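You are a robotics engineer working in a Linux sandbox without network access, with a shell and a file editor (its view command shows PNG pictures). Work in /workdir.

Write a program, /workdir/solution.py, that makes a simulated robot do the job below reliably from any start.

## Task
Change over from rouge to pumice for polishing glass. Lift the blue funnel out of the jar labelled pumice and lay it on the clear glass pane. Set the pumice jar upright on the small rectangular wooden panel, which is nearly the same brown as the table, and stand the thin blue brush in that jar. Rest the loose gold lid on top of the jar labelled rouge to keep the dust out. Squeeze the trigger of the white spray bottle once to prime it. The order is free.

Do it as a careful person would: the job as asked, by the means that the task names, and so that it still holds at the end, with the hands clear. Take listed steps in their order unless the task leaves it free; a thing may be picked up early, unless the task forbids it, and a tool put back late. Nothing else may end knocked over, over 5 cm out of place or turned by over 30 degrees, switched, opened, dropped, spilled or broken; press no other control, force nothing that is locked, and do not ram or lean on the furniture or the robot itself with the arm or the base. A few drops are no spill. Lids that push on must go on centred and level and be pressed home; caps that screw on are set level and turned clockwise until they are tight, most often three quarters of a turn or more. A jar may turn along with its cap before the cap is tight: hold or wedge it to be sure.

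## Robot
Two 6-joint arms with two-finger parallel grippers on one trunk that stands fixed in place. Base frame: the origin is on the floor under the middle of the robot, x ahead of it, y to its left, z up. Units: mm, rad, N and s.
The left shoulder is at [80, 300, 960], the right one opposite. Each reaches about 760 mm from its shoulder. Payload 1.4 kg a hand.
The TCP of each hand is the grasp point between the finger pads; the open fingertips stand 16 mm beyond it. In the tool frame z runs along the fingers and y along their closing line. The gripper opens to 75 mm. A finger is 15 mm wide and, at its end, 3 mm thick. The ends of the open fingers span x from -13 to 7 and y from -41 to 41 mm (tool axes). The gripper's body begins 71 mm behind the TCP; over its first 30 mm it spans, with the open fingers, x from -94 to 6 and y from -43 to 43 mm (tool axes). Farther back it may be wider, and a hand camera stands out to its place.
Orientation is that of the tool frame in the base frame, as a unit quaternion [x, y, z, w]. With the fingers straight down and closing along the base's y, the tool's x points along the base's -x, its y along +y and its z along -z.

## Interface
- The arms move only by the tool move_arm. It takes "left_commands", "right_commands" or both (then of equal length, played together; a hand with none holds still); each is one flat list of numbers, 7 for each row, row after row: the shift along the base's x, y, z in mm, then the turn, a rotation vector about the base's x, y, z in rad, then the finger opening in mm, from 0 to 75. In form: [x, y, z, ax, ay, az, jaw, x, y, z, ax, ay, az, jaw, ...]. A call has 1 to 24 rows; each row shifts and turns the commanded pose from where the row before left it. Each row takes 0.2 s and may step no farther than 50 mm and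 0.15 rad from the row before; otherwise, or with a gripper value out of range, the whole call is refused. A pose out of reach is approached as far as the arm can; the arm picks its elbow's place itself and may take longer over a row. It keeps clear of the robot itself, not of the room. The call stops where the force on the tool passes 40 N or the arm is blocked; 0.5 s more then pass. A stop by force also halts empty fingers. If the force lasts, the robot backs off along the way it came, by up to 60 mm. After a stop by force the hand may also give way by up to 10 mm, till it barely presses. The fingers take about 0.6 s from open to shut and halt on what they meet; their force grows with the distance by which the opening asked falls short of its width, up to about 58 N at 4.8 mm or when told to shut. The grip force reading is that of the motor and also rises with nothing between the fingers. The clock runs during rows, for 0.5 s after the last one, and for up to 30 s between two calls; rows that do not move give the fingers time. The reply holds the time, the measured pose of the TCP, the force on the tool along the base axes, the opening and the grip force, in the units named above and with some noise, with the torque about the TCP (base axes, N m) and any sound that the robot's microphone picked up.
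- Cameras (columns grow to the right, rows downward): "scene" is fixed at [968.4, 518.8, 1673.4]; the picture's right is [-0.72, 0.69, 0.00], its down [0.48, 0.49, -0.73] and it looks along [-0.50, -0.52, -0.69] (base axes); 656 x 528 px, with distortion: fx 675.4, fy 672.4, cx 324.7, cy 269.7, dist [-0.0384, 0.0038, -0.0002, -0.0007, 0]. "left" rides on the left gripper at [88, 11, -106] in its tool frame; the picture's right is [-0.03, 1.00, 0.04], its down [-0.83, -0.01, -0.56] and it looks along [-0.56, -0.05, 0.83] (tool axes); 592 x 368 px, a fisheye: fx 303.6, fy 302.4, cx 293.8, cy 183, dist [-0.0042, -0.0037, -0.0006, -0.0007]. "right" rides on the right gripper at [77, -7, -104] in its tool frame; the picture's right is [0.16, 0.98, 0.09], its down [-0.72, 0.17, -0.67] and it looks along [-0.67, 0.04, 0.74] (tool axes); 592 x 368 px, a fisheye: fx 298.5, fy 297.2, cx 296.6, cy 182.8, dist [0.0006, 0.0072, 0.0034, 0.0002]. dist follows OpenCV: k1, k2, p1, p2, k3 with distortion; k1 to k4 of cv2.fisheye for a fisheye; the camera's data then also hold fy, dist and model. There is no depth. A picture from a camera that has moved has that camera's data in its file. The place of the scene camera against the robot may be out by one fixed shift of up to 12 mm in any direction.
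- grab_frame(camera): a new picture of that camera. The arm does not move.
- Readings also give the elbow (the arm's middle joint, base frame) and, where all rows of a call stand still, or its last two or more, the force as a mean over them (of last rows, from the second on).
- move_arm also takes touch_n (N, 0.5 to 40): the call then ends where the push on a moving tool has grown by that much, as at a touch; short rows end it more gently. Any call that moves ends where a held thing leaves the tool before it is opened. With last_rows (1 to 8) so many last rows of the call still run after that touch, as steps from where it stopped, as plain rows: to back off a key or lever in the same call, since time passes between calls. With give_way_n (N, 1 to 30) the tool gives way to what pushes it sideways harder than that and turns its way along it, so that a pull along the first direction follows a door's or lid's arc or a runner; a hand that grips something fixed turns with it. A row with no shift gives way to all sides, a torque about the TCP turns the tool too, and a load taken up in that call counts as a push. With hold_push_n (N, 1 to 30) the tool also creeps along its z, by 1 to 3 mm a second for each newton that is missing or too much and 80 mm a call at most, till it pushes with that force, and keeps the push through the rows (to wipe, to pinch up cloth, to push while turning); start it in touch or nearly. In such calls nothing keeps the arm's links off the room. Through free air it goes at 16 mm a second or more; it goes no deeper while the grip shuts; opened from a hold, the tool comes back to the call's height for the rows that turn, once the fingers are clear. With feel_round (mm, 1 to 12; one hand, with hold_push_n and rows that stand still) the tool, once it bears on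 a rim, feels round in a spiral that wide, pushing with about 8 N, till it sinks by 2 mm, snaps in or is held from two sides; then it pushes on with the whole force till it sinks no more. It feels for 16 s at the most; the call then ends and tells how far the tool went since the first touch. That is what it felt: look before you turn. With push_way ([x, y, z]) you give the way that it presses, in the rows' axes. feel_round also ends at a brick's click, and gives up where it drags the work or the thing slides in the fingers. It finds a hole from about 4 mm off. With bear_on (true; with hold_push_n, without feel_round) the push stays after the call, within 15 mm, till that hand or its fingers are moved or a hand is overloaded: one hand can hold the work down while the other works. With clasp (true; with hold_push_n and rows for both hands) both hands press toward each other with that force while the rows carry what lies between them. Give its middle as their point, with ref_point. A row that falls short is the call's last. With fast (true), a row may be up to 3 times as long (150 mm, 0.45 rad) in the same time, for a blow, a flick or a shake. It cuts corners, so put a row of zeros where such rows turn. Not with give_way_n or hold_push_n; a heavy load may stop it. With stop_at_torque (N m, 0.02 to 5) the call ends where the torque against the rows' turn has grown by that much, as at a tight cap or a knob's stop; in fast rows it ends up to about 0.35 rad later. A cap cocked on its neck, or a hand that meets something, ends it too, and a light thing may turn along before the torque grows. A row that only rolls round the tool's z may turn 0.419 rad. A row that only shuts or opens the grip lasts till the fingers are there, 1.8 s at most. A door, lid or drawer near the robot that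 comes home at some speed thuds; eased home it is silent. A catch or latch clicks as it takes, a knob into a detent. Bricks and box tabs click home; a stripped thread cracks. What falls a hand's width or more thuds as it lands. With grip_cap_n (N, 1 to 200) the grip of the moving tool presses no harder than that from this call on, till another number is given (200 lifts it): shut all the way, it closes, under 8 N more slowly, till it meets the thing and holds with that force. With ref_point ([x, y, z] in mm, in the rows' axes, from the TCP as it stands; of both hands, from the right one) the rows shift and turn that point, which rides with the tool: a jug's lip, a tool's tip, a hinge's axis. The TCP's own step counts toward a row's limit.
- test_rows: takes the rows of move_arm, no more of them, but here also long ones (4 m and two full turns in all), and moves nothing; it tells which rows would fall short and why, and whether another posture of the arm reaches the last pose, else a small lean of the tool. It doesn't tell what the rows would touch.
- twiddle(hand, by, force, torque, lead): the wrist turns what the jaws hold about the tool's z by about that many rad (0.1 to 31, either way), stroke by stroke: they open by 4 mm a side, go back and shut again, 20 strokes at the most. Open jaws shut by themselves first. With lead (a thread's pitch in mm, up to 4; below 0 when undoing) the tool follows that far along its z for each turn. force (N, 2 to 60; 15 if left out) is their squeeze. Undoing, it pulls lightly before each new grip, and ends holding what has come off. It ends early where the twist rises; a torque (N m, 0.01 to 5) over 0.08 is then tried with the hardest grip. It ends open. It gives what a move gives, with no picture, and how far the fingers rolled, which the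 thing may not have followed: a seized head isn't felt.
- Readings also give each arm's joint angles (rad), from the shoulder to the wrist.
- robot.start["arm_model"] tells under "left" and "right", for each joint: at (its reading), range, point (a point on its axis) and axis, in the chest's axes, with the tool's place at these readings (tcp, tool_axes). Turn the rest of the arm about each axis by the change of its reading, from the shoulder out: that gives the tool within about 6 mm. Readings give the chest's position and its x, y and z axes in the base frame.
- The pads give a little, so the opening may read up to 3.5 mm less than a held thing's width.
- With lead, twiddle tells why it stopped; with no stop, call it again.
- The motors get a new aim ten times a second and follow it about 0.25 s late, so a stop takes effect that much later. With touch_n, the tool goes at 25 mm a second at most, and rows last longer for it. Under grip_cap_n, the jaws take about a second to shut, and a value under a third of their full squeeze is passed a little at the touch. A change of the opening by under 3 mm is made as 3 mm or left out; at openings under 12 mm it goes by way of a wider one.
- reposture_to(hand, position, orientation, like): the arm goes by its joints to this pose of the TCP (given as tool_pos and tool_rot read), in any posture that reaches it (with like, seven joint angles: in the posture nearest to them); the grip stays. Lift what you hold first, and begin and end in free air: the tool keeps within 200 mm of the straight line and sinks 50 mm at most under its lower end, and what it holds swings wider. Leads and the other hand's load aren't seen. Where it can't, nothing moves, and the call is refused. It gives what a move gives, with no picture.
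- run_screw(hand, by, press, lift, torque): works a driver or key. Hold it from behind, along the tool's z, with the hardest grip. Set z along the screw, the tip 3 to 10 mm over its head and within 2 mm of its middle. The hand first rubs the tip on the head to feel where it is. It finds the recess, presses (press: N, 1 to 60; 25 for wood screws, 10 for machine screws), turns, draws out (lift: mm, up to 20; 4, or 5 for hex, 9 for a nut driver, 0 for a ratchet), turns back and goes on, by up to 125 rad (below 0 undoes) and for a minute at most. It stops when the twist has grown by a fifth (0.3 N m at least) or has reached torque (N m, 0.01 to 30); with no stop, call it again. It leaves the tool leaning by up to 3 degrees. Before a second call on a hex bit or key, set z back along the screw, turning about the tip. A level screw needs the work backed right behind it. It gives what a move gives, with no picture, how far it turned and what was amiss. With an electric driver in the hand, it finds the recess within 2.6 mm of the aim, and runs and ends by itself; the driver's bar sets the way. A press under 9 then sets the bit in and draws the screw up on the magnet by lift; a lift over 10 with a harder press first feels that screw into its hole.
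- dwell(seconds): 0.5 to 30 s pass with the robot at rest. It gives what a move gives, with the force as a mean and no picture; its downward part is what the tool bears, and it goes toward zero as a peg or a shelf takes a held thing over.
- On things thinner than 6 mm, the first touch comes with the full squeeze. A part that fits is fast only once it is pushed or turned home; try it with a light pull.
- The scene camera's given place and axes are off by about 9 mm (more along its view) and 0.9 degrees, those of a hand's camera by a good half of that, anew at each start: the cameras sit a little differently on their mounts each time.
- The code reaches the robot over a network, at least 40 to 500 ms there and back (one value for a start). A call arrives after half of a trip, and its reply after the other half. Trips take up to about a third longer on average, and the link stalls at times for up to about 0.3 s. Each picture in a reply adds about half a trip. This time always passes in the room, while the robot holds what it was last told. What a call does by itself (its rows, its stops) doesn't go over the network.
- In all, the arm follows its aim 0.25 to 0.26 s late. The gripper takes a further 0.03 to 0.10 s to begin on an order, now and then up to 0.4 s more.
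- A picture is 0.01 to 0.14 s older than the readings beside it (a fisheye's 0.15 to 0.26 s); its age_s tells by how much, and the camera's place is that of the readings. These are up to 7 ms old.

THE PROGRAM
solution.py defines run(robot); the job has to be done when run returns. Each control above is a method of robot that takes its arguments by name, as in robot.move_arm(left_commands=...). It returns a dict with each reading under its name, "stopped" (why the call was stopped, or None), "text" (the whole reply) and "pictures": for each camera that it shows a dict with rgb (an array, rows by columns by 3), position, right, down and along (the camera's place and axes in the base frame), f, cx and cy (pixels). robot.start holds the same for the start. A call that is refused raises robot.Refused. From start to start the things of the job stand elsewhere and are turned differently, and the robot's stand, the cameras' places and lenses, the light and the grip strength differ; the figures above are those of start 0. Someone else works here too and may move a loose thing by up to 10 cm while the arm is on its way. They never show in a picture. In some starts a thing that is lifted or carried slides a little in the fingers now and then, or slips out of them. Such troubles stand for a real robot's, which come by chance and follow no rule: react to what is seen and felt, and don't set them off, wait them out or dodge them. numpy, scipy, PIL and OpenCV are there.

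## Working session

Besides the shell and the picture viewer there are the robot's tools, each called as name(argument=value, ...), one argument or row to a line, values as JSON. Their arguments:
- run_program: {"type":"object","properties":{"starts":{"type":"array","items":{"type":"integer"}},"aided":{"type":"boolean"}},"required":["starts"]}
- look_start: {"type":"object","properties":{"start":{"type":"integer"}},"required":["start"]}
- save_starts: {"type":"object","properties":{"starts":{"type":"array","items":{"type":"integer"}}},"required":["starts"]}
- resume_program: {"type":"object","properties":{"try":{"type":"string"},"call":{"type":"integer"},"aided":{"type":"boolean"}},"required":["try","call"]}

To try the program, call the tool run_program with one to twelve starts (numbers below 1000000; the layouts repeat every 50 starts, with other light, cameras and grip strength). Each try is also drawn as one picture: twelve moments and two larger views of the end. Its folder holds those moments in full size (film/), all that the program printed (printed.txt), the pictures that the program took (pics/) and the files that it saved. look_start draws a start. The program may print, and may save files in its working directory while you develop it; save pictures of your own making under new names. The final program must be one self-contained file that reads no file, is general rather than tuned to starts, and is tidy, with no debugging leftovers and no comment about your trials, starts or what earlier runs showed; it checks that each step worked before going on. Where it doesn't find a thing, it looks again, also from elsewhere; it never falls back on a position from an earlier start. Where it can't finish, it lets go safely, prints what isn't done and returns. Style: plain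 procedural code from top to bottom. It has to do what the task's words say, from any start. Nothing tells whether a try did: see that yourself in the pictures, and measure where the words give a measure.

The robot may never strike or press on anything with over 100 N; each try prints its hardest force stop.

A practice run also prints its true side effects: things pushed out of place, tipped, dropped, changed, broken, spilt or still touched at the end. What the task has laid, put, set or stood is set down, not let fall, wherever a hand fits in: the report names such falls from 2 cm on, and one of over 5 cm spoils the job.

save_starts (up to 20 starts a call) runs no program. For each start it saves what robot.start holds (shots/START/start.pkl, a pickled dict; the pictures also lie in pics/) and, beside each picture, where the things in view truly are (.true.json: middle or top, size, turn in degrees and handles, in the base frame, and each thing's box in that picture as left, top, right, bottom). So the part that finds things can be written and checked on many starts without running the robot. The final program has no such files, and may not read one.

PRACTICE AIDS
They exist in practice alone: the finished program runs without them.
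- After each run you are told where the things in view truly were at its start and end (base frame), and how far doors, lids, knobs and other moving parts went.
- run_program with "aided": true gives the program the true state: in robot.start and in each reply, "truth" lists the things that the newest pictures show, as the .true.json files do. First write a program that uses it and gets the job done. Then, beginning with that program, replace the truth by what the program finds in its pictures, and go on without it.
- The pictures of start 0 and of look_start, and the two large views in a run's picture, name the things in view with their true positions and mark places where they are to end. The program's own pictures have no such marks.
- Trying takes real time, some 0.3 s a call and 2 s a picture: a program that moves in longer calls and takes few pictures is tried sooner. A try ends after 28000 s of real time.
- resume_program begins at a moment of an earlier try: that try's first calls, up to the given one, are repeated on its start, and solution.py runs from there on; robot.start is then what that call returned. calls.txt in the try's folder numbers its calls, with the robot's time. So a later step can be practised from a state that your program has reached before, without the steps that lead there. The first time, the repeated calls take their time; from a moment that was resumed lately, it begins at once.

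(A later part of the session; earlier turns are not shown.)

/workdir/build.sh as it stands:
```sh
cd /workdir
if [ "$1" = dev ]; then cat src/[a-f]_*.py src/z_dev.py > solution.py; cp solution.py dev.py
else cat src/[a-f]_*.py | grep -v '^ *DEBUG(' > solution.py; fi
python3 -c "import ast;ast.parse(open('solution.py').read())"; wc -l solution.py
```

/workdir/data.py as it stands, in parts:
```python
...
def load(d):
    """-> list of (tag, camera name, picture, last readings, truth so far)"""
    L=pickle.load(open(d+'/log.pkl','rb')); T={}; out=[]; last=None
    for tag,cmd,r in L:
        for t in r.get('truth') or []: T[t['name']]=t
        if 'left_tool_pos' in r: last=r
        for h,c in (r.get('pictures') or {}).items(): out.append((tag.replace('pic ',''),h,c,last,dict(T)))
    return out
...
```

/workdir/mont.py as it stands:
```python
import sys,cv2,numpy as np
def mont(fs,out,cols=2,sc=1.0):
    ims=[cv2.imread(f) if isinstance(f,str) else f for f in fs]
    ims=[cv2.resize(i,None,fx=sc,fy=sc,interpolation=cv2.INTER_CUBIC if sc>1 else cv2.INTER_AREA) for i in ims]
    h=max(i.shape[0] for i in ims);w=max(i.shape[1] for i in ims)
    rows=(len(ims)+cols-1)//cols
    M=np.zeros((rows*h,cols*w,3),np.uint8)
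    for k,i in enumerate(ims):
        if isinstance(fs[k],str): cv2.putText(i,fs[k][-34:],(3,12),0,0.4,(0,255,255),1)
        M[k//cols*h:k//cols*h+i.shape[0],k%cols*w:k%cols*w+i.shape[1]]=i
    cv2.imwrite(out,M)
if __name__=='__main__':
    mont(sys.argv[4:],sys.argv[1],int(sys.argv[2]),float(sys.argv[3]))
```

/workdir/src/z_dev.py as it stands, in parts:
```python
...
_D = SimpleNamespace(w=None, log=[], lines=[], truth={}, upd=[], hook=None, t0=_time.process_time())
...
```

```bash
cd /workdir; cat src/d_motion.py src/e_look.py
```

```text
# ---------------------------------------------------------------- moving

def read_tool(reply, hand):
    return pose(reply[hand + '_tool_pos'], Rotation.from_quat(reply[hand + '_tool_rot']).as_rotvec())


def note_readings(w, reply):
    for hand in HANDS:
        w.joints[hand] = inverse(w.arms[hand], read_tool(reply, hand))
        w.gaps[hand] = reply[hand + '_finger_gap']


def follow(w, hand, aims, opening=None, pace=35, still=0, **options):
    """Leads a hand's commanded pose through the aims. Raises RuntimeError where the robot stops by itself."""
    if opening is not None:
        w.openings[hand] = opening
    rows = []
    for aim in aims:
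        step = difference(w.aims[hand], aim)
        count = 1 + int(max(length(step[:3]), 250 * length(step[3:])) / pace)
        rows += [[*step / count, w.openings[hand]]] * count
        w.aims[hand] = aim
    rows += [[0, 0, 0, 0, 0, 0, w.openings[hand]]] * still
    for first in range(0, len(rows), 24):
        commands = {hand + '_commands': np.array(rows[first:first + 24], float).ravel().tolist()}
        reply = w.robot.move_arm(**commands, **options)
        note_readings(w, reply)
        if reply['stopped']:
            w.aims[hand] = read_tool(reply, hand)
            raise RuntimeError(f'the {hand} arm stopped: {reply["stopped"]}')
    if length(difference(w.aims[hand], read_tool(reply, hand))[:3]) > 30:
        w.aims[hand] = read_tool(reply, hand)


def joints_for(w, hand, target):
    """The joint readings at which the hand truly is at the target."""
    arm, errors = w.arms[hand], w.belief[0][ENTRIES[hand + ' arm']]
    joints = inverse(arm, np.linalg.inv(arm_errors(arm, errors, np.zeros(6))[1]) @ target)
    return joints - arm_errors(arm, errors, joints)[0]


def nudge(w, hand, step, **options):
    """Shifts and turns a hand's commanded pose, no farther than the arm reaches."""
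    arm = w.arms[hand]
    joints = np.clip(inverse(arm, advance(w.aims[hand], step)), arm.low - 0.015, arm.high + 0.015)
    follow(w, hand, [forward(arm, joints)], **{'pace': 16, **options})


def glide(w, hand, target, across=2.0, upward=3.0):
    """Goes straight to a target, and on until the soft arm is there within the given errors."""
    for _ in range(10):
        error = difference(where(w, hand), target)
        if length(error[:2]) < across and abs(error[2]) < upward and length(error[3:]) < 0.03:
            return
        nudge(w, hand, error * (1 if length(error[:3]) > 4 else 0.8))
    DEBUG('glide short', hand, error)
    if length(difference(where(w, hand), target)[:3]) > across + upward + 5:
        raise RuntimeError(f'the {hand} hand does not get to its aim')


def lower(w, hand, target, beyond=3.0):
    """Sinks in short steps till something bears the hand or it is under the target. Gives the height that is left."""
    if where(w, hand)[2, 3] > target[2, 3] + 18:
        glide(w, hand, pose(11 * UP) @ target, 1.5, 5)
    heights = []
    for _ in range(16):
        error = difference(where(w, hand), target)
        heights.append(-error[2])
        if heights[-1] < -beyond or len(heights) > 3 + (heights[-1] > 3) and heights[-4] - heights[-1] < 2:
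            break
        nudge(w, hand, np.r_[np.clip(0.6 * error[:2], -1.5, 1.5), -2.5, 0, 0, 0])
    DEBUG('lower', np.array(heights))
    return heights[-1]


def surroundings(w, hand, touched=()):
    """Search trees of what a hand has to keep clear of: of all of it, and of all but the things it is to touch."""
    other = next(side for side in HANDS if side != hand)
    balls = arm_balls(w, other, w.joints[other], w.gaps[other])
    clouds = {name: carry(where(w, name), SHAPES[name].cloud) for name in w.known if w.held.get(name) != hand}
    clouds[other] = (balls[:, None, :3] + (balls[:, None, 3:] + 20) * np.r_[np.eye(3), -np.eye(3)]).reshape(-1, 3)
    return [cKDTree(np.concatenate([clouds[name] for name in clouds if name not in but])) for but in ((), touched)]


def load_of(w, hand):
    """Points of what a hand holds, in the tool's frame."""
    clouds = [carry(own_place(w.belief[0], name), SHAPES[name].cloud) for name in w.held if w.held[name] == hand]
    return clouds[0][::1 + len(clouds[0]) // 150] if clouds else np.zeros((0, 3))


def room(w, hand, joints, gap, trees, load, floor=0):
    """How far a hand, its arm and its load stay from the things and from a floor this high over the table."""
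    balls = arm_balls(w, hand, joints, gap)
    points = carry(true_tool(w, w.belief[0], hand, joints), load)
    near = np.r_[balls[:10], np.c_[points, np.zeros(len(points))]]
    apart = [(tree.query(part[:, :3], distance_upper_bound=90)[0] - part[:, 3]).min()
             for tree, part in zip(trees, (balls[10:], near))]
    lowest = balls[10:] if floor == 0 else np.r_[balls, near]
    return min(*apart, (lowest[:, 2] - lowest[:, 3]).min() - table_height(w) - floor)


def awkwardness(w, hand, poses, gap, trees, load):
    """What it costs a hand to take these poses: infinite if it can't, more where it is cramped or stretched."""
    arm, all_joints, cost = w.arms[hand], [], 0
    for target in poses:
        all_joints.append(joints_for(w, hand, target))
        if not within_reach(arm, all_joints[-1]):
            return np.inf
    for joints in all_joints:
        clear = room(w, hand, joints, gap, trees, load)
        if clear < 1:
            return np.inf
        to_limits = np.minimum(joints - arm.low, arm.high - joints) / [0.1, 0.1, 0.35, 0.1, 0.1, 0.1]
        cost = max(cost, 3 * max(1 - clear / 25, 0) ** 2 + (np.maximum(1 - to_limits, 0) ** 2).sum())
    return cost


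def raised(arm, joints, back, fold):
    """The joints with the shoulder drawn back and the elbow folded, the hand sloping as before where it can."""
    return np.clip(joints + [0, -back, fold, back - fold, 0, 0], np.maximum(arm.low, [-9, -0.45, 0.2, -9, -9, -9]),
                   arm.high - 0.03)


def travel(w, hand, goal, opening=None):
    """Goes to the goal joints by a way that keeps clear of the things. Tells whether there is one."""
    arm, start = w.arms[hand], np.clip(w.joints[hand], w.arms[hand].low, w.arms[hand].high)
    trees, load, gap = surroundings(w, hand), load_of(w, hand), max(w.gaps[hand], opening or 0)
    routes = [[start, goal]]
    for lift in product((0.1, 0.2, 0.35, 0.55, 0.8, 1.1), (-0.4, 0, 0.3, 0.7)):
        first, middle, last = (raised(arm, joints, *lift) for joints in (start, (start + goal) / 2, goal))
        routes += [[start, *via, goal] for via in ([first], [middle], [last], [first, last])]
    if 'pumice jar' not in w.held:
        first, last = (np.r_[joints[0], PARKED[1:]] for joints in (start, goal))
        routes += [[start, *via, goal] for via in ([first], [last], [first, last])]
    needed = min(8, *(room(w, hand, joints, gap, trees, load, LOW_CLUTTER) - 2 for joints in (start, goal)))
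    best, least = None, np.inf
    for route in routes:
        legs = length(np.diff(route, axis=0) * [500, 500, 350, 240, 170, 120])
        path = np.concatenate([np.linspace(a, b, int(leg / 22) + 2)[1:] for a, b, leg in zip(route, route[1:], legs)])
        cost = legs.sum()
        for joints in path:
            if cost < least:
                clear = room(w, hand, joints, gap, trees, load, LOW_CLUTTER)
                cost += np.inf if clear < needed else 0.5 * max(28 - clear, 0) ** 2
        if cost < least:
            best, least = path, cost
    DEBUG('travel', hand, least)
    if best is not None:
        follow(w, hand, [forward(arm, joints) for joints in best], opening, still=1)
    return best is not None


def go_near(w, hand, target, opening=None):
    """Travels to a true pose, or glides there if it is close."""
    if length(difference(where(w, hand), target) * [1, 1, 1, 150, 150, 150]) < 20 and opening in (None, w.openings[hand]):
        glide(w, hand, target, 3, 5)
    elif not travel(w, hand, joints_for(w, hand, target), opening):
        raise RuntimeError(f'no clear way for the {hand} hand')


def mirrored(hand, joints):
    return np.array(joints) * [HANDS[hand], 1, 1, 1, HANDS[hand], HANDS[hand]]


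def park(w, hand):
    goal = mirrored(hand, PARKED)
    if hand not in w.held.values() and np.abs(w.joints[hand] - goal).max() > 0.1:
        travel(w, hand, goal)


def make_way_for(w, hand):
    park(w, next(other for other in HANDS if other != hand))


PARKED = [0.55, -0.3, 1.25, 1.7, 0, 0]
LOW_CLUTTER = 25


# ---------------------------------------------------------------- looking

DRAWN_IN_VIEWS = [([-0.1, -0.03, 1.27, 1.72, 0, 0], 75), ([-0.55, -0.12, 1.1, 1.72, 0, 0], 75)]
FARTHER_VIEWS = [([0.15, 0.38, 0.62, 1.72, 0, 1.2], 14), ([-0.75, 0.15, 0.8, 1.72, 0.2, -0.7], 14),
                 ([0.35, 0.1, 0.8, 1.72, 0, 0.5], 14), ([-0.35, 0.35, 0.5, 1.7, 0, 0], 75)]
RESTS = {'funnel': [pose(25 * UP)], 'brush': [LYING]}
FUNNEL_ON_ITS_SIDE = pose(55.2 * UP, (0, 1.983, 0))
TABLE_MIDDLE = np.array([580, 0])


def rests(w, name):
    if name == 'funnel' and name in w.handled:
        return [pose(2 * UP), FUNNEL_ON_ITS_SIDE, *RESTS[name]]
    return RESTS.get(name, [pose()])


def pictures_from(w, views):
    """Takes each free hand to the views that it can get to, for a picture from each."""
    pictures = []
    for hand in HANDS:
        if hand not in w.held.values():
            for joints, opening in views:
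                if travel(w, hand, mirrored(hand, joints), opening):
                    pictures.append(take_picture(w, hand))
            if views is not DRAWN_IN_VIEWS:
                park(w, hand)
    return pictures


def survey(w):
    """Finds how the cameras sit and where the things are: first the tall ones, from a safe distance."""
    pictures = [take_picture(w, 'scene', w.robot.start)]
    for hand in HANDS:
        nudge(w, hand, np.r_[max(table_height(w) + 130 - where(w, hand)[2, 3], 0) * UP, 0, 0, 0], pace=35)
    pictures = pictures_from(w, DRAWN_IN_VIEWS) + pictures
    for hand in HANDS:
        w.belief = weigh(w, w.belief, [picture for picture in pictures if picture.camera == hand], hand)[0]
    for name in ('funnel', 'bottle'):
        locate(w, pictures, name, rests(w, name), TABLE_MIDDLE, 700, 0.3)
    for views, to_beat in ((FARTHER_VIEWS[:1], 0.9), (FARTHER_VIEWS[1:], 0.4)):
        missing = [name for name in SHAPES if name not in {*w.known, 'pumice jar'}]
        if missing:
            more = pictures_from(w, views) + [take_picture(w, 'scene')]
            for name in sorted(w.known):
                w.belief = weigh(w, w.belief, more, name)[0]
            pictures += more
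        for name in missing:
            support = locate(w, pictures, name, rests(w, name), TABLE_MIDDLE, 700, to_beat)
            DEBUG('found', name, support)


def update(w, pictures, wanted=()):
    """Follows the things in new pictures, and searches round any that is wanted or seems gone. Gives those seen."""
    seen = set()
    for name in sorted(w.known, key=lambda name: (name in wanted, name in w.held, name)):
        if name in w.held:
            loosen(w, name, [2.5, 0.3, 2.5, 0.02, 0.08, 0.02])
        elif name in wanted:
            loosen(w, name, [1, 1])
        belief, support = weigh(w, w.belief, pictures, name)
        place = own_place(w.belief[0], name)
        free = name not in w.held and name not in w.placed
        moved = free and (name in wanted or support < -0.12) and locate(
            w, pictures, name, rests(w, name), place[:2, 3], 110, max(support + 0.1 * len(pictures), 0.2))
        if not moved and support > 0:
            w.belief = belief
        if moved or support > 0.02:
            seen.add(name)
        DEBUG('update', name, support, moved, wanted)
    return seen


def search(w, name):
    """Looks for a thing that is not where it was: from the fixed camera and the hands, then from elsewhere."""
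    centre = where(w, name)[:2, 3] if name in w.known else TABLE_MIDDLE
    pictures = [take_picture(w, camera) for camera in ('scene', *HANDS)]
    w.placed.discard(name)
    for views, radius, to_beat in (((), 220, 0.45), (DRAWN_IN_VIEWS, 700, 0.7), (FARTHER_VIEWS, 700, 0.4)):
        if views:
            pictures += pictures_from(w, views) + [take_picture(w, 'scene')]
        support = locate(w, pictures, name, rests(w, name), centre, radius, to_beat)
        DEBUG('found', name, support)
        if support:
            return
    raise RuntimeError(f'the {name} is not found')


def still_there(w, hand, name, tolerance):
    """Looks at a thing with a hand's camera. Tells whether it is within the tolerance of where it was thought to be."""
    before = carry(where(w, name), SHAPES[name].middle)
    picture = take_picture(w, hand)
    if name not in update(w, [picture], [name]) and name not in update(w, [take_picture(w, 'scene')], [name]):
        search(w, name)
    return length(carry(where(w, name), SHAPES[name].middle) - before) < tolerance
```

```bash
cd /workdir; cat src/f_job.py src/z_dev.py
```

```text
# ---------------------------------------------------------------- picking and placing
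# opening and width: the fingers' gap before and in the grip; force: of the grip; standoff: where the hand looks from;
# lift: how far the thing is raised; goal: what it goes on or in; seat: its height there; hover: its height over the
# seat before it is lowered; aim: how well it has to be centred there; off: how far from the middle it may end.

JOBS = {
    'lid': SimpleNamespace(opening=75, width=46, force=20, standoff=50, lift=45,
                           goal='rouge jar', seat=69, hover=20, aim=0.8, off=6),
    'funnel': SimpleNamespace(opening=60, width=15, force=25, standoff=55, lift=66,
                              goal='pane', seat=5, hover=16, aim=4, off=40),
    'pumice jar': SimpleNamespace(opening=75, width=55, force=35, standoff=80, lift=45,
                                  goal='panel', seat=10, hover=22, aim=3, off=22),
    'brush': SimpleNamespace(opening=40, width=8, force=30, standoff=50, lift=50,
                             goal='pumice jar', seat=5, hover=90, aim=2, off=25),
}
TURNS = (0, -0.2, 0.2, -0.45, 0.45, -0.75, 0.75, -1.1, 1.1)
BRUSH_HALF = 112
BRUSH_LEAN = 0.2


def backed(tool, distance):
    return tool @ pose(-distance * UP)


def on_table(w, tool):
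    """The tool pose at the height at which its fingertips touch the table."""
    return pose((table_height(w) - carry(tool, [(6, 0, 16), (-5, 0, 16)])[:, 2].min()) * UP) @ tool


def grips(w, hand, name):
    """Tool poses that grip a thing, each with a cost."""
    place = where(w, name)
    outward = bearing(place[:3, 3] - w.arms[hand].base)
    if name == 'brush':
        for way, pitch, tilt in product((1, -1), (0, -0.2, 0.2, 0.4), (0, -0.2, 0.2)):
            tool = tool_at(place[:3, 3], bearing(-way * place[:3, 2]), pitch) @ pose(turn=(tilt, 0, 0))
            yield 0.5 * (way < 0) + abs(pitch) + 4 * abs(tilt), on_table(w, backed(tool, 11))
    elif name == 'lid':
        for turn, pitch in product(TURNS, (0.1, 0.25, 0.4, 0.55, 0.7, 0.85)):
            tool = tool_at(place[:3, 3] + 7 * UP, outward + turn, pitch)
            yield 0.5 * abs(turn) + 0.5 * abs(pitch - 0.4), on_table(w, backed(tool, 9))
    elif name == 'funnel':
        for turn, pitch in product(TURNS, (0.8, 1, 1.15, 1.3, 1.4, 1.5, 1.6)):
            yield 0.5 * abs(turn) + 0.5 * abs(pitch - 1.15), backed(
                tool_at(carry(place, 107 * UP), outward + turn, pitch), 2)
    else:
        for turn, pitch in product(TURNS, (0.4, 0.55, 0.7, 0.85, 1, 1.1)):
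            yield 0.5 * abs(turn) + 0.5 * abs(pitch - 0.7), tool_at(carry(place, 44 * UP), outward + turn, pitch)


def foot(name, place):
    """The frame at a thing's lower end, with z pointing up along it."""
    if name != 'brush':
        return place
    return place @ pose(turn=(0, np.pi * (place[2, 2] < 0), 0)) @ pose(-BRUSH_HALF * UP)


def drops(w, hand, name, hold):
    """Pairs of tool poses, over the goal and at it, for a thing that lies so in the tool's frame, each with a cost."""
    job = JOBS[name]
    seat = where(w, job.goal)[:3, 3] + job.seat * UP
    outward = bearing(seat - w.arms[hand].base)
    short = {'funnel': (0, 8, 16, 24, 32), 'pumice jar': (0, 6, 12)}.get(name, (0,))
    leans = {'funnel': (0, -0.07, -0.14, 0.07), 'brush': (BRUSH_LEAN, 0.1, 0, -0.15, -0.3)}.get(name, (0,))
    for turn, nearer, lean in product(TURNS, short, leans):
        ahead = pose(turn=(outward + turn) * UP)[:3, 0]
        axis = np.cos(lean) * UP + np.sin(lean) * ahead
        tool = tool_at(seat, outward + turn, 1.2)
        own_axis = foot(name, tool @ hold)[:3, 2]
        tool = pose(turn=unit(np.cross(own_axis, axis)) * np.arccos(np.clip(own_axis @ axis, -1, 1))) @ tool
        end = seat - ahead * (nearer + (name == 'brush') * 70 * np.tan(lean)) + (name == 'funnel') * 58 * abs(lean) * UP
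        tool = pose(end - foot(name, tool @ hold)[:3, 3]) @ tool
        yield 0.5 * abs(turn) + (nearer / 16) ** 2 + 6 * abs(lean - leans[0]), [pose(job.hover * axis) @ tool, tool]


def best_drop(w, hand, name, hold, trees, least=np.inf):
    best, load = None, carry(hold, SHAPES[name].cloud[::4])
    for cost, poses in sorted(drops(w, hand, name, hold), key=lambda drop: drop[0]):
        if cost < least:
            cost += awkwardness(w, hand, poses, JOBS[name].width + 20, trees, load)
        if cost < least:
            best, least = poses, cost
    return best, least


def best_grip(w, name):
    """The hand and the grip that serve best both to take a thing and to put it on its goal."""
    job, best, least = JOBS[name], None, np.inf
    for hand in HANDS:
        here = surroundings(w, hand, (name, *FLAT))
        w.known.discard(name)
        there = surroundings(w, hand, (job.goal, *FLAT))
        w.known.add(name)
        options = [(cost + awkwardness(w, hand, [backed(tool, job.standoff), pose(job.lift * UP) @ tool, tool],
                                       job.opening, here, load_of(w, hand)), tool) for cost, tool in grips(w, hand, name)]
        for cost, tool in sorted(options, key=lambda option: option[0]):
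            if cost < least:
                poses, more = best_drop(w, hand, name, np.linalg.inv(tool) @ where(w, name), there, least - cost)
                if poses:
                    best, least = (hand, tool), cost + more
    DEBUG('grip', name, best, least)
    if best is None:
        raise RuntimeError(f'no hand can take the {name} to the {job.goal}')
    return best


def riding(tool, before, now):
    """The tool pose shifted as far as the thing that it is meant for has shifted at that point."""
    return pose(carry(now @ np.linalg.inv(before), tool[:3, 3]) - tool[:3, 3]) @ tool


def close_in(w, hand, name, tool, standoff, opening):
    """Brings the open fingers round a thing, looking on the way. Gives the tool pose, or None if the thing has moved."""
    planned = where(w, name)
    make_way_for(w, hand)
    go_near(w, hand, backed(tool, standoff), opening)
    if not still_there(w, hand, name, 12) or length(difference(planned, where(w, name))[3:]) > 0.1:
        return None
    glide(w, hand, backed(riding(tool, planned, where(w, name)), 0.6 * standoff), 2, 4)
    if not still_there(w, hand, name, 5):
        glide(w, hand, backed(tool, standoff), 8, 8)
        return None
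    return riding(tool, planned, where(w, name))


def pick(w, name):
    job = JOBS[name]
    for _ in range(5):
        hand, tool = best_grip(w, name)
        tool = close_in(w, hand, name, tool, job.standoff, job.opening)
        if tool is not None:
            break
    else:
        raise RuntimeError(f'the {name} does not stay in one place')
    w.way_out[hand] = backed(tool, job.standoff)
    if name in ('lid', 'brush'):
        lower(w, hand, tool, -2 if name == 'lid' else 1)
    else:
        glide(w, hand, tool, 1.5, 2.5)
    follow(w, hand, [], 0, still=3, grip_cap_n=job.force)
    DEBUG('shut', name, w.gaps[hand])
    if abs(w.gaps[hand] - job.width) > 5:
        raise RuntimeError(f'the fingers missed the {name}')
    place, tool = where(w, name), where(w, hand)
    hold = np.linalg.inv(tool) @ place
    hold[1, 3] -= carry(hold, np.linalg.inv(hold)[2, 3] * UP)[1]
    w.belief = believe(w.belief, name, hold, [2, 1.5, 2, 0.03, 0.03, 0.03])
    w.held[name], w.taken_at[name] = hand, tool
    w.handled.add(name)
    w.placed.discard(name)
    if name == 'funnel' and 'pumice jar' not in w.known:
        w.belief = believe(w.belief, 'pumice jar', pose([*place[:2, 3], 0]), [4, 4, 0.3, 0.003, 0.003, 0])
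        w.known.add('pumice jar')
    w.way_out[hand] = pose(job.lift * UP) @ tool
    withdraw(w, hand)


def check_hold(w, name):
    if w.gaps[w.held[name]] < 0.5 * JOBS[name].width:
        raise RuntimeError(f'the {name} slipped out of the fingers')


def line_up(w, name):
    """Brings the held thing over its goal, with both in view. Gives the tool pose at which it is seated."""
    job, hand = JOBS[name], w.held[name]
    for looks in range(8):
        trees = surroundings(w, hand, (job.goal, *FLAT))
        poses = best_drop(w, hand, name, own_place(w.belief[0], name), trees)[0]
        if poses is None:
            raise RuntimeError(f'the {hand} hand does not reach the {job.goal}')
        error = difference(where(w, hand), poses[0])
        DEBUG('line up', name, error)
        if looks and length(error[:2]) < 1.5 * job.aim + 0.2 * looks and length(error[3:]) < 0.1:
            glide(w, hand, poses[0], job.aim, 6)
            return poses
        if length(error[:2]) > 15 or length(error[3:]) > 0.1:
            higher = pose(12 * UP) @ poses[0]
            go_near(w, hand, higher if within_reach(w.arms[hand], joints_for(w, hand, higher)) else poses[0])
        else:
            glide(w, hand, poses[0], job.aim, 3)
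        check_hold(w, name)
        still_there(w, hand, job.goal, np.inf)
        if name == 'brush':
            update(w, [take_picture(w, camera) for camera in ('scene', *HANDS) if camera != hand])
    raise RuntimeError(f'the {name} does not line up with the {job.goal}')


def let_go(w, name, doubt):
    hand, job = w.held[name], JOBS[name]
    w.belief = believe(w.belief, name, pose(-table_height(w) * UP) @ where(w, name), doubt)
    del w.held[name]
    follow(w, hand, [], min(job.width + 25, 75), still=3)


def withdraw(w, hand):
    """Takes a hand that is close to something straight out again."""
    if hand in w.way_out:
        glide(w, hand, w.way_out.pop(hand), 8, 5)


def put(w, name):
    job, hand = JOBS[name], w.held[name]
    over, seated = line_up(w, name)
    w.way_out[hand] = over
    if name == 'brush':
        glide(w, hand, advance(over, 0.5 * difference(over, seated)), 3, 8)
    left = lower(w, hand, seated, 0 if name == 'brush' else 3)
    if name == 'lid' and left > 4:
        for angle in np.arange(14):
            if where(w, hand)[2, 3] - seated[2, 3] > 4:
                nudge(w, hand, np.r_[(1.5 + 0.3 * angle) * pose(turn=angle * UP)[:3, 0], 0, 0, 0])
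        left = lower(w, hand, seated)
    check_hold(w, name)
    DEBUG('seated', name, left)
    w.way_out[hand] = backed(pose(10 * UP) @ where(w, hand), job.standoff)
    let_go(w, name, [2, 2, 2, 0.04, 0.04, 0])
    w.placed.add(name)
    withdraw(w, hand)
    update(w, [take_picture(w, hand)], [name])
    DEBUG('picture', 'scene')


# ---------------------------------------------------------------- the trigger

def trigger_grip(w):
    """The hand and the level tool pose with one finger before the trigger and the other behind the bottle's collar."""
    place, options = where(w, 'bottle'), []
    for hand in HANDS:
        trees = surroundings(w, hand, ['bottle'])
        for side, turn, pitch in product((1, -1), (0, -0.1, 0.1, -0.2, 0.2), (1.6, 1.7, 1.5, 1.4)):
            heading = bearing(place[:3, 0]) + side * np.pi / 2 + turn
            tool = backed(tool_at(carry(place, (15, 0, 208)), heading, pitch), 7)
            cost = awkwardness(w, hand, [backed(tool, 60), tool], 75, trees, load_of(w, hand))
            options.append((cost + 8 * abs(turn) + 4 * abs(pitch - 1.6), hand, tool))
    cost, hand, tool = min(options, key=lambda option: option[0])
    DEBUG('grip', 'bottle', (hand, tool), cost)
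    if cost == np.inf:
        raise RuntimeError('no hand reaches the trigger')
    return hand, tool


def prime(w):
    for _ in range(5):
        hand, tool = trigger_grip(w)
        tool = close_in(w, hand, 'bottle', tool, 60, 75)
        if tool is not None:
            break
    else:
        raise RuntimeError('the bottle does not stay in one place')
    w.way_out[hand] = backed(tool, 60)
    glide(w, hand, backed(tool, 26), 1.5, 1.5)
    glide(w, hand, backed(tool, 10), 1.5, 1.5)
    glide(w, hand, tool, 1.2, 1.5)
    DEBUG('picture', hand)
    follow(w, hand, [], 62, still=2, grip_cap_n=45)
    to_collar = np.r_[-5 * where(w, 'bottle')[:3, 0], 0, 0, 0]
    nudge(w, hand, to_collar, opening=38, still=5)
    DEBUG('shut', 'bottle', w.gaps[hand])
    DEBUG('picture', hand)
    w.primed = 41 < w.gaps[hand] < 55
    nudge(w, hand, -to_collar, opening=75, still=3)
    withdraw(w, hand)
    loosen(w, 'bottle', [4, 4, 0, 0, 0, 0.08])
    update(w, [take_picture(w, hand)], ['bottle'])


# ---------------------------------------------------------------- the job

def recover(w):
    """After a failed step: notes what has been lost, and gets the hands out from between the things."""
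    for name, hand in list(w.held.items()):
        if w.gaps[hand] < 0.5 * JOBS[name].width:
            let_go(w, name, [0] * 6)
    for hand in list(w.way_out):
        if hand not in w.held.values():
            follow(w, hand, [], 75, still=3)
        withdraw(w, hand)


def wake(robot):
    start, chest = robot.start, np.array(robot.start['chest position'])
    w = SimpleNamespace(robot=robot, belief=first_belief(chest), joints={}, gaps={}, known=set(), held={}, handled=set(),
                        placed=set(), taken_at={}, way_out={}, primed=False, openings=dict.fromkeys(HANDS, 75),
                        arms={hand: read_arm(start['arm_model'][hand], chest) for hand in HANDS},
                        aims={hand: read_tool(start, hand) for hand in HANDS},
                        mounts={camera: given_camera(data) for camera, data in start['pictures'].items()})
    for hand in HANDS:
        w.mounts[hand] = np.linalg.inv(w.aims[hand]) @ w.mounts[hand]
    note_readings(w, start)
    DEBUG('wake', w)
    return w


def run(robot):
    w = wake(robot)
    survey(w)
    for name in ('lid', 'bottle', 'funnel', 'pumice jar', 'brush'):
        try:
            if name == 'bottle':
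                prime(w)
            else:
                pick(w, name)
                put(w, name)
        except RuntimeError as trouble:
            print(trouble)
            DEBUG('trouble', trouble)
            recover(w)
            if w.held:
                return
    for hand in HANDS:
        park(w, hand)
    DEBUG('picture', 'scene')


# ---- development wrapper
import pickle as _pk, time as _time, traceback as _tb
_D = SimpleNamespace(w=None, log=[], lines=[], truth={}, upd=[], hook=None, t0=_time.process_time())
_TN = {'funnel': 'funnel', 'rouge jar': 'jar of rouge', 'pumice jar': 'jar of pumice', 'lid': 'lid', 'brush': 'art brush', 'pane': 'spare glass pane', 'panel': 'spare floor panel', 'bottle': 'spray bottle'}
def _f(v):
    if isinstance(v, np.ndarray): return '[' + ' '.join(('%.1f' if abs(x) >= 1 else '%.2f') % x for x in v.ravel()) + ']'
    if isinstance(v, (float, np.floating)): return '%.2f' % v
    return str(v)
def _say(*a):
    if _D.upd: _D.lines.append('      saw ' + ', '.join(_D.upd)); _D.upd.clear()
    if a: _D.lines.append('%3d ' % (len(_D.log) - 1) + ' '.join(_f(x) for x in a))
def DEBUG(kind, *a):
    w = _D.w
    if _D.hook: _D.hook(kind, *a)
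    if kind == 'wake': _D.w = a[0]
    elif kind in ('cand', 'travel'):
        if kind == 'travel' and a[1] > 4000: _say(kind, *a)
    elif kind == 'picture': w.robot.grab_frame(camera=a[0], extra=True)
    elif kind == 'update':
        n, s, moved, wanted = a
        if n in wanted or n in w.held: _D.upd.append('%s %.2f %s%s' % (n.upper(), s, _f(own_place(w.belief[0], n)[:3, 3]), ' MOVED %.2f' % moved if moved else ''))
        elif s < -0.03 or moved: _D.upd.append('%s %.2f%s' % (n, s, ' MOVED %.2f %s' % (moved, _f(where(w, n)[:3, 3])) if moved else ''))
    elif kind == 'found': _say(kind, *a, own_place(w.belief[0], a[0])[:3, 3])
    elif kind == 'grip': _say(kind, a[0], a[2], *([a[1][0], joints_for(w, *a[1])] if a[1] else []))
    else: _say(kind, *a)
class _Rec:
    def __init__(s, robot): s.r = robot; s.start = robot.start; s.Refused = robot.Refused; _D.log.append(('start', {}, robot.start))
    def __getattr__(s, n):
        def call(**k):
            _say()
            extra = k.pop('extra', False)
            r = getattr(s.r, n)(**k, **({'extra': extra} if hasattr(s.r, 'is_replay') and n == 'grab_frame' else {})); _D.log.append((n, dict(k, extra=extra), r)); return r
        return call
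_run = run
def run(robot):
    _D.log.clear(); _D.lines.clear()
    try: _run(_Rec(robot))
    except Exception: _say(_tb.format_exc()); print(_tb.format_exc()[-400:])
    finally:
        _say('end cpu', _time.process_time() - _D.t0)
        if not hasattr(robot, 'is_replay'):
            _pk.dump(_D.log, open('log.pkl', 'wb')); open('dbg.txt', 'w').write('\n'.join(_D.lines) + '\n')
```

```bash
cd /workdir; ls runs; ls -la runs/007_start4 runs/006*/ | head -60; cat runs/007_start4/printed.txt; du -sh runs/*/log.pkl; head -20 runs/007_start4/calls.txt | cut -c1-300; df -h . | tail -1; cat replay.py raw.py
```

```text
002_start0
003_start0
004_start1
004_start13
004_start2
004_start3
004_start4
004_start5
004_start6
004_start9
005_start2
006_start2
007_start2
007_start4
runs/006_start2/:
total 3960
drwxr-xr-x  4 agent agent    4096 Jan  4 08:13 .
drwxr-xr-x 16 agent agent    4096 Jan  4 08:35 ..
-rw-r--r--  1 agent agent    1433 Jan  1  1970 calls.txt
drwxr-xr-x  2 agent agent    4096 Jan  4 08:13 film
-rw-r--r--  1 agent agent 1310347 Jan  1  1970 film.png
-rw-r--r--  1 agent agent 2715244 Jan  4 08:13 log.pkl
drwxr-xr-x  2 agent agent    4096 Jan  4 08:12 pics
-rw-r--r--  1 agent agent       0 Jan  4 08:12 printed.txt
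-rw-r--r--  1 agent agent    6728 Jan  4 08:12 solution.py

runs/007_start4:
total 1576
drwxr-xr-x  4 agent agent    4096 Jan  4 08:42 .
drwxr-xr-x 16 agent agent    4096 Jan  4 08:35 ..
-rw-r--r--  1 agent agent    4371 Jan  1  1970 calls.txt
-rw-r--r--  1 agent agent   60427 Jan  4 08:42 dev.py
drwxr-xr-x  2 agent agent    4096 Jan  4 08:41 film
-rw-r--r--  1 agent agent 1463690 Jan  1  1970 film.png
drwxr-xr-x  2 agent agent    4096 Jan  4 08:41 pics
-rw-r--r--  1 agent agent       0 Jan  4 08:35 printed.txt
-rw-r--r--  1 agent agent   60427 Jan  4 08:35 solution.py
14M	runs/002_start0/log.pkl
38M	runs/003_start0/log.pkl
17M	runs/004_start1/log.pkl
17M	runs/004_start13/log.pkl
18M	runs/004_start2/log.pkl
18M	runs/004_start3/log.pkl
18M	runs/004_start4/log.pkl
18M	runs/004_start5/log.pkl
17M	runs/004_start6/log.pkl
18M	runs/004_start9/log.pkl
2.7M	runs/005_start2/log.pkl
2.6M	runs/006_start2/log.pkl
1 1.4 s move_arm
2 2.8 s move_arm
3 4.4 s move_arm
4 4.5 s grab_frame
5 7.6 s move_arm
6 7.7 s grab_frame
7 9.3 s move_arm
8 9.4 s grab_frame
9 12.5 s move_arm
10 12.6 s grab_frame
11 28.8 s move_arm
12 28.9 s grab_frame
13 34.2 s move_arm
14 39.7 s move_arm
15 39.8 s grab_frame
16 45.0 s move_arm
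17 45.2 s grab_frame
18 80.6 s move_arm
19 80.8 s grab_frame
20 82.1 s move_arm
/dev/vda        252G  1.9G   80G   3% /
# python3 replay.py run_dir call[,call..] [scale] [crop] : replays with the program saved for that run, overlays at those picture calls -> v/a.png
import sys,pickle,os,numpy as np,cv2
from mont import mont
d=sys.argv[1]; want=[int(x) for x in sys.argv[2].split(',')] if len(sys.argv)>2 else []; sc=float(sys.argv[3]) if len(sys.argv)>3 else 1; crop=len(sys.argv)>4
M={}; f=os.environ.get('PROG','dev.py'); exec(compile(open(f).read(),f,'exec'),M); D=M['_D']
L=pickle.load(open(d+'/log.pkl','rb')); ims=[]; pend=[]
def overlay(w,p,rgb,i):
    im=cv2.resize(rgb[...,::-1],None,fx=sc,fy=sc,interpolation=cv2.INTER_CUBIC); x=w.belief[0]
    for n in list(w.known)+([p.camera] if p.camera!='scene' else []):
        l=M['outline'](p,M['finger_edges'](p.gaps[n]) if n in M['HANDS'] else M['SHAPES'][n].edges,M['seen_from'](w,x,p,n),M['hidden_part'](w,x,p,n))
        for a in l.pixels[::1 if sc>1.4 else 2]: cv2.circle(im,((a+.5)*sc*8-4).astype(int),4,(0,255,0),-1,cv2.LINE_AA,3)
    if p.camera!='scene':
        im=im[::-1,::-1].copy()
        if crop: im=im[int(60*sc):,int(140*sc):int(450*sc)].copy()
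    cv2.putText(im,str(i),(4,18),0,.6,(0,255,255),2); return im
class R:
    is_replay=True; Refused=KeyError; start=L[0][2]; i=0
    def __getattr__(s,n):
        def call(**k):
            for p,rgb,i in pend: ims.append(overlay(D.w,p,rgb,i))
            pend.clear(); s.i+=1
            if s.i>=len(L) or want and s.i>max(want) or L[s.i][0]!=n: raise SystemExit('stop at %d'%s.i)
            r=L[s.i][2]
            if s.i in want:
                c=list(r['pictures'])[0]; j=dict(D.w.joints); pend.append((M['take_picture'](D.w,c,r),r['pictures'][c]['rgb'],s.i)); D.w.joints=j
            return r
        return call
if __name__=='__main__':
    try: M['run'](R())
    except SystemExit as e: print(e)
    for p,rgb,i in pend: ims.append(overlay(D.w,p,rgb,i))
    if ims: mont(ims,'v/a.png',max(1,min(len(ims),int(1900//ims[0].shape[1]))))
    else: print('\n'.join(D.lines))
# python3 raw.py run_dir [calls [scale]] : lists picture calls / montage of raw pictures -> v/a.png
import sys,pickle,cv2
from mont import mont
L=pickle.load(open(sys.argv[1]+'/log.pkl','rb'))
if len(sys.argv)<3: print(' '.join('%d%s'%(i,k['camera'][0]) for i,(n,k,r) in enumerate(L) if n=='grab_frame')); sys.exit()
ims=[]; sc=float(sys.argv[3]) if len(sys.argv)>3 else 1
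for i in map(int,sys.argv[2].split(',')):
    c,p=list(L[i][2]['pictures'].items())[0]; im=p['rgb'][...,::-1]; im=(im if c=='scene' else im[::-1,::-1]).copy(); cv2.putText(im,str(i),(4,18),0,.6,(0,255,255),2); ims.append(im)
mont(ims,'v/a.png',min(len(ims),max(1,int(3/sc))),sc)
```

```bash
cd /workdir; python3 - <<'E'
import pickle,glob,cv2,numpy as np
L=pickle.load(open('runs/003_start0/log.pkl','rb'))
fs=sorted(glob.glob('runs/003_start0/pics/*.png')); print(len(fs), fs[:8])
k=0
for e in L:
    r=e[-1]
    if isinstance(r,dict) and r.get('pictures'):
        k+=len(r['pictures'])
print(k)
r=L[0][-1]
for c in r['pictures']: print(c,np.abs(cv2.imread('runs/003_start0/pics/000_%s.png'%c)[...,::-1].astype(int)-r['pictures'][c]['rgb']).max())
print([ (e[0], list(e[-1].get('pictures',{}))) for e in L[:8]])
E
ls runs/007_start4/pics/*.png | wc -l; grep -c grab runs/007_start4/calls.txt; ls runs/007_start4/pics/*.png | xargs -n1 basename | tr '\n' ' '
```

```text
54 ['runs/003_start0/pics/000_left.png', 'runs/003_start0/pics/000_right.png', 'runs/003_start0/pics/000_scene.png', 'runs/003_start0/pics/003_left.png', 'runs/003_start0/pics/007_right.png', 'runs/003_start0/pics/011_right.png', 'runs/003_start0/pics/012_scene.png', 'runs/003_start0/pics/017_right.png']
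54
scene 0
right 0
left 0
[('start', ['scene', 'right', 'left']), ('up', []), ('survey', []), ('pic survey', ['left']), ('up', []), ('survey', []), ('pic survey', ['right']), ('showhand', [])]
49
46
000_left.png 000_right.png 000_scene.png 004_left.png 007_left.png 009_right.png 011_right.png 015_left.png 020_right.png 023_scene.png 026_right.png 028_right.png 041_right.png 050_right.png 090_right.png 091_scene.png 093_right.png 094_scene.png 097_right.png 112_right.png 116_right.png 120_right.png 127_left.png 130_left.png 142_left.png 143_scene.png 155_left.png 156_scene.png 158_left.png 161_left.png 172_left.png 173_scene.png 177_left.png 178_scene.png 193_left.png 194_scene.png 196_left.png 199_left.png 213_left.png 214_scene.png 215_scene.png 216_right.png 218_left.png 219_scene.png 220_scene.png 221_right.png 232_left.png 233_scene.png 236_scene.png 
```

```bash
cd /workdir; python3 - <<'E'
s=open('src/z_dev.py').read()
s=s.replace("""            _pk.dump(_D.log, open('log.pkl', 'wb')); open('dbg.txt', 'w').write('\\n'.join(_D.lines) + '\\n')""",
"""            with open('dbg.log.json', 'w') as f: f.write('\\n'.join(_D.lines) + '\\n')
            with open('dbg.txt', 'w') as f: f.write('\\n'.join(_D.lines) + '\\n')
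            slim = [(n, k, dict(r, pictures={c: dict(p, rgb=None) for c, p in r.get('pictures', {}).items()})) for n, k, r in _D.log]
            with open('log.pkl', 'wb') as f: _pk.dump(slim, f)""")
open('src/z_dev.py','w').write(s)
open('loadlog.py','w').write('''import pickle,glob,cv2
def load(d):
    L=pickle.load(open(d+'/log.pkl','rb'))
    fs={c:sorted(glob.glob(d+'/pics/*_%s.png'%c),key=lambda f:int(f.split('/')[-1].split('_')[0])) for c in ('scene','left','right')}
    for e in L:
        for c,p in e[-1].get('pictures',{}).items():
            f=fs[c].pop(0) if fs[c] else None
            if p['rgb'] is None and f: p['rgb']=cv2.imread(f)[...,::-1].copy()
    return L
''')
for f in ('replay.py','raw.py'):
    s=open(f).read()
    s=s.replace("L=pickle.load(open(d+'/log.pkl','rb'))","from loadlog import load; L=load(d)").replace("L=pickle.load(open(sys.argv[1]+'/log.pkl','rb'))","from loadlog import load; L=load(sys.argv[1])")
    open(f,'w').write(s)
E
bash build.sh dev
```

```text
1230 solution.py
```

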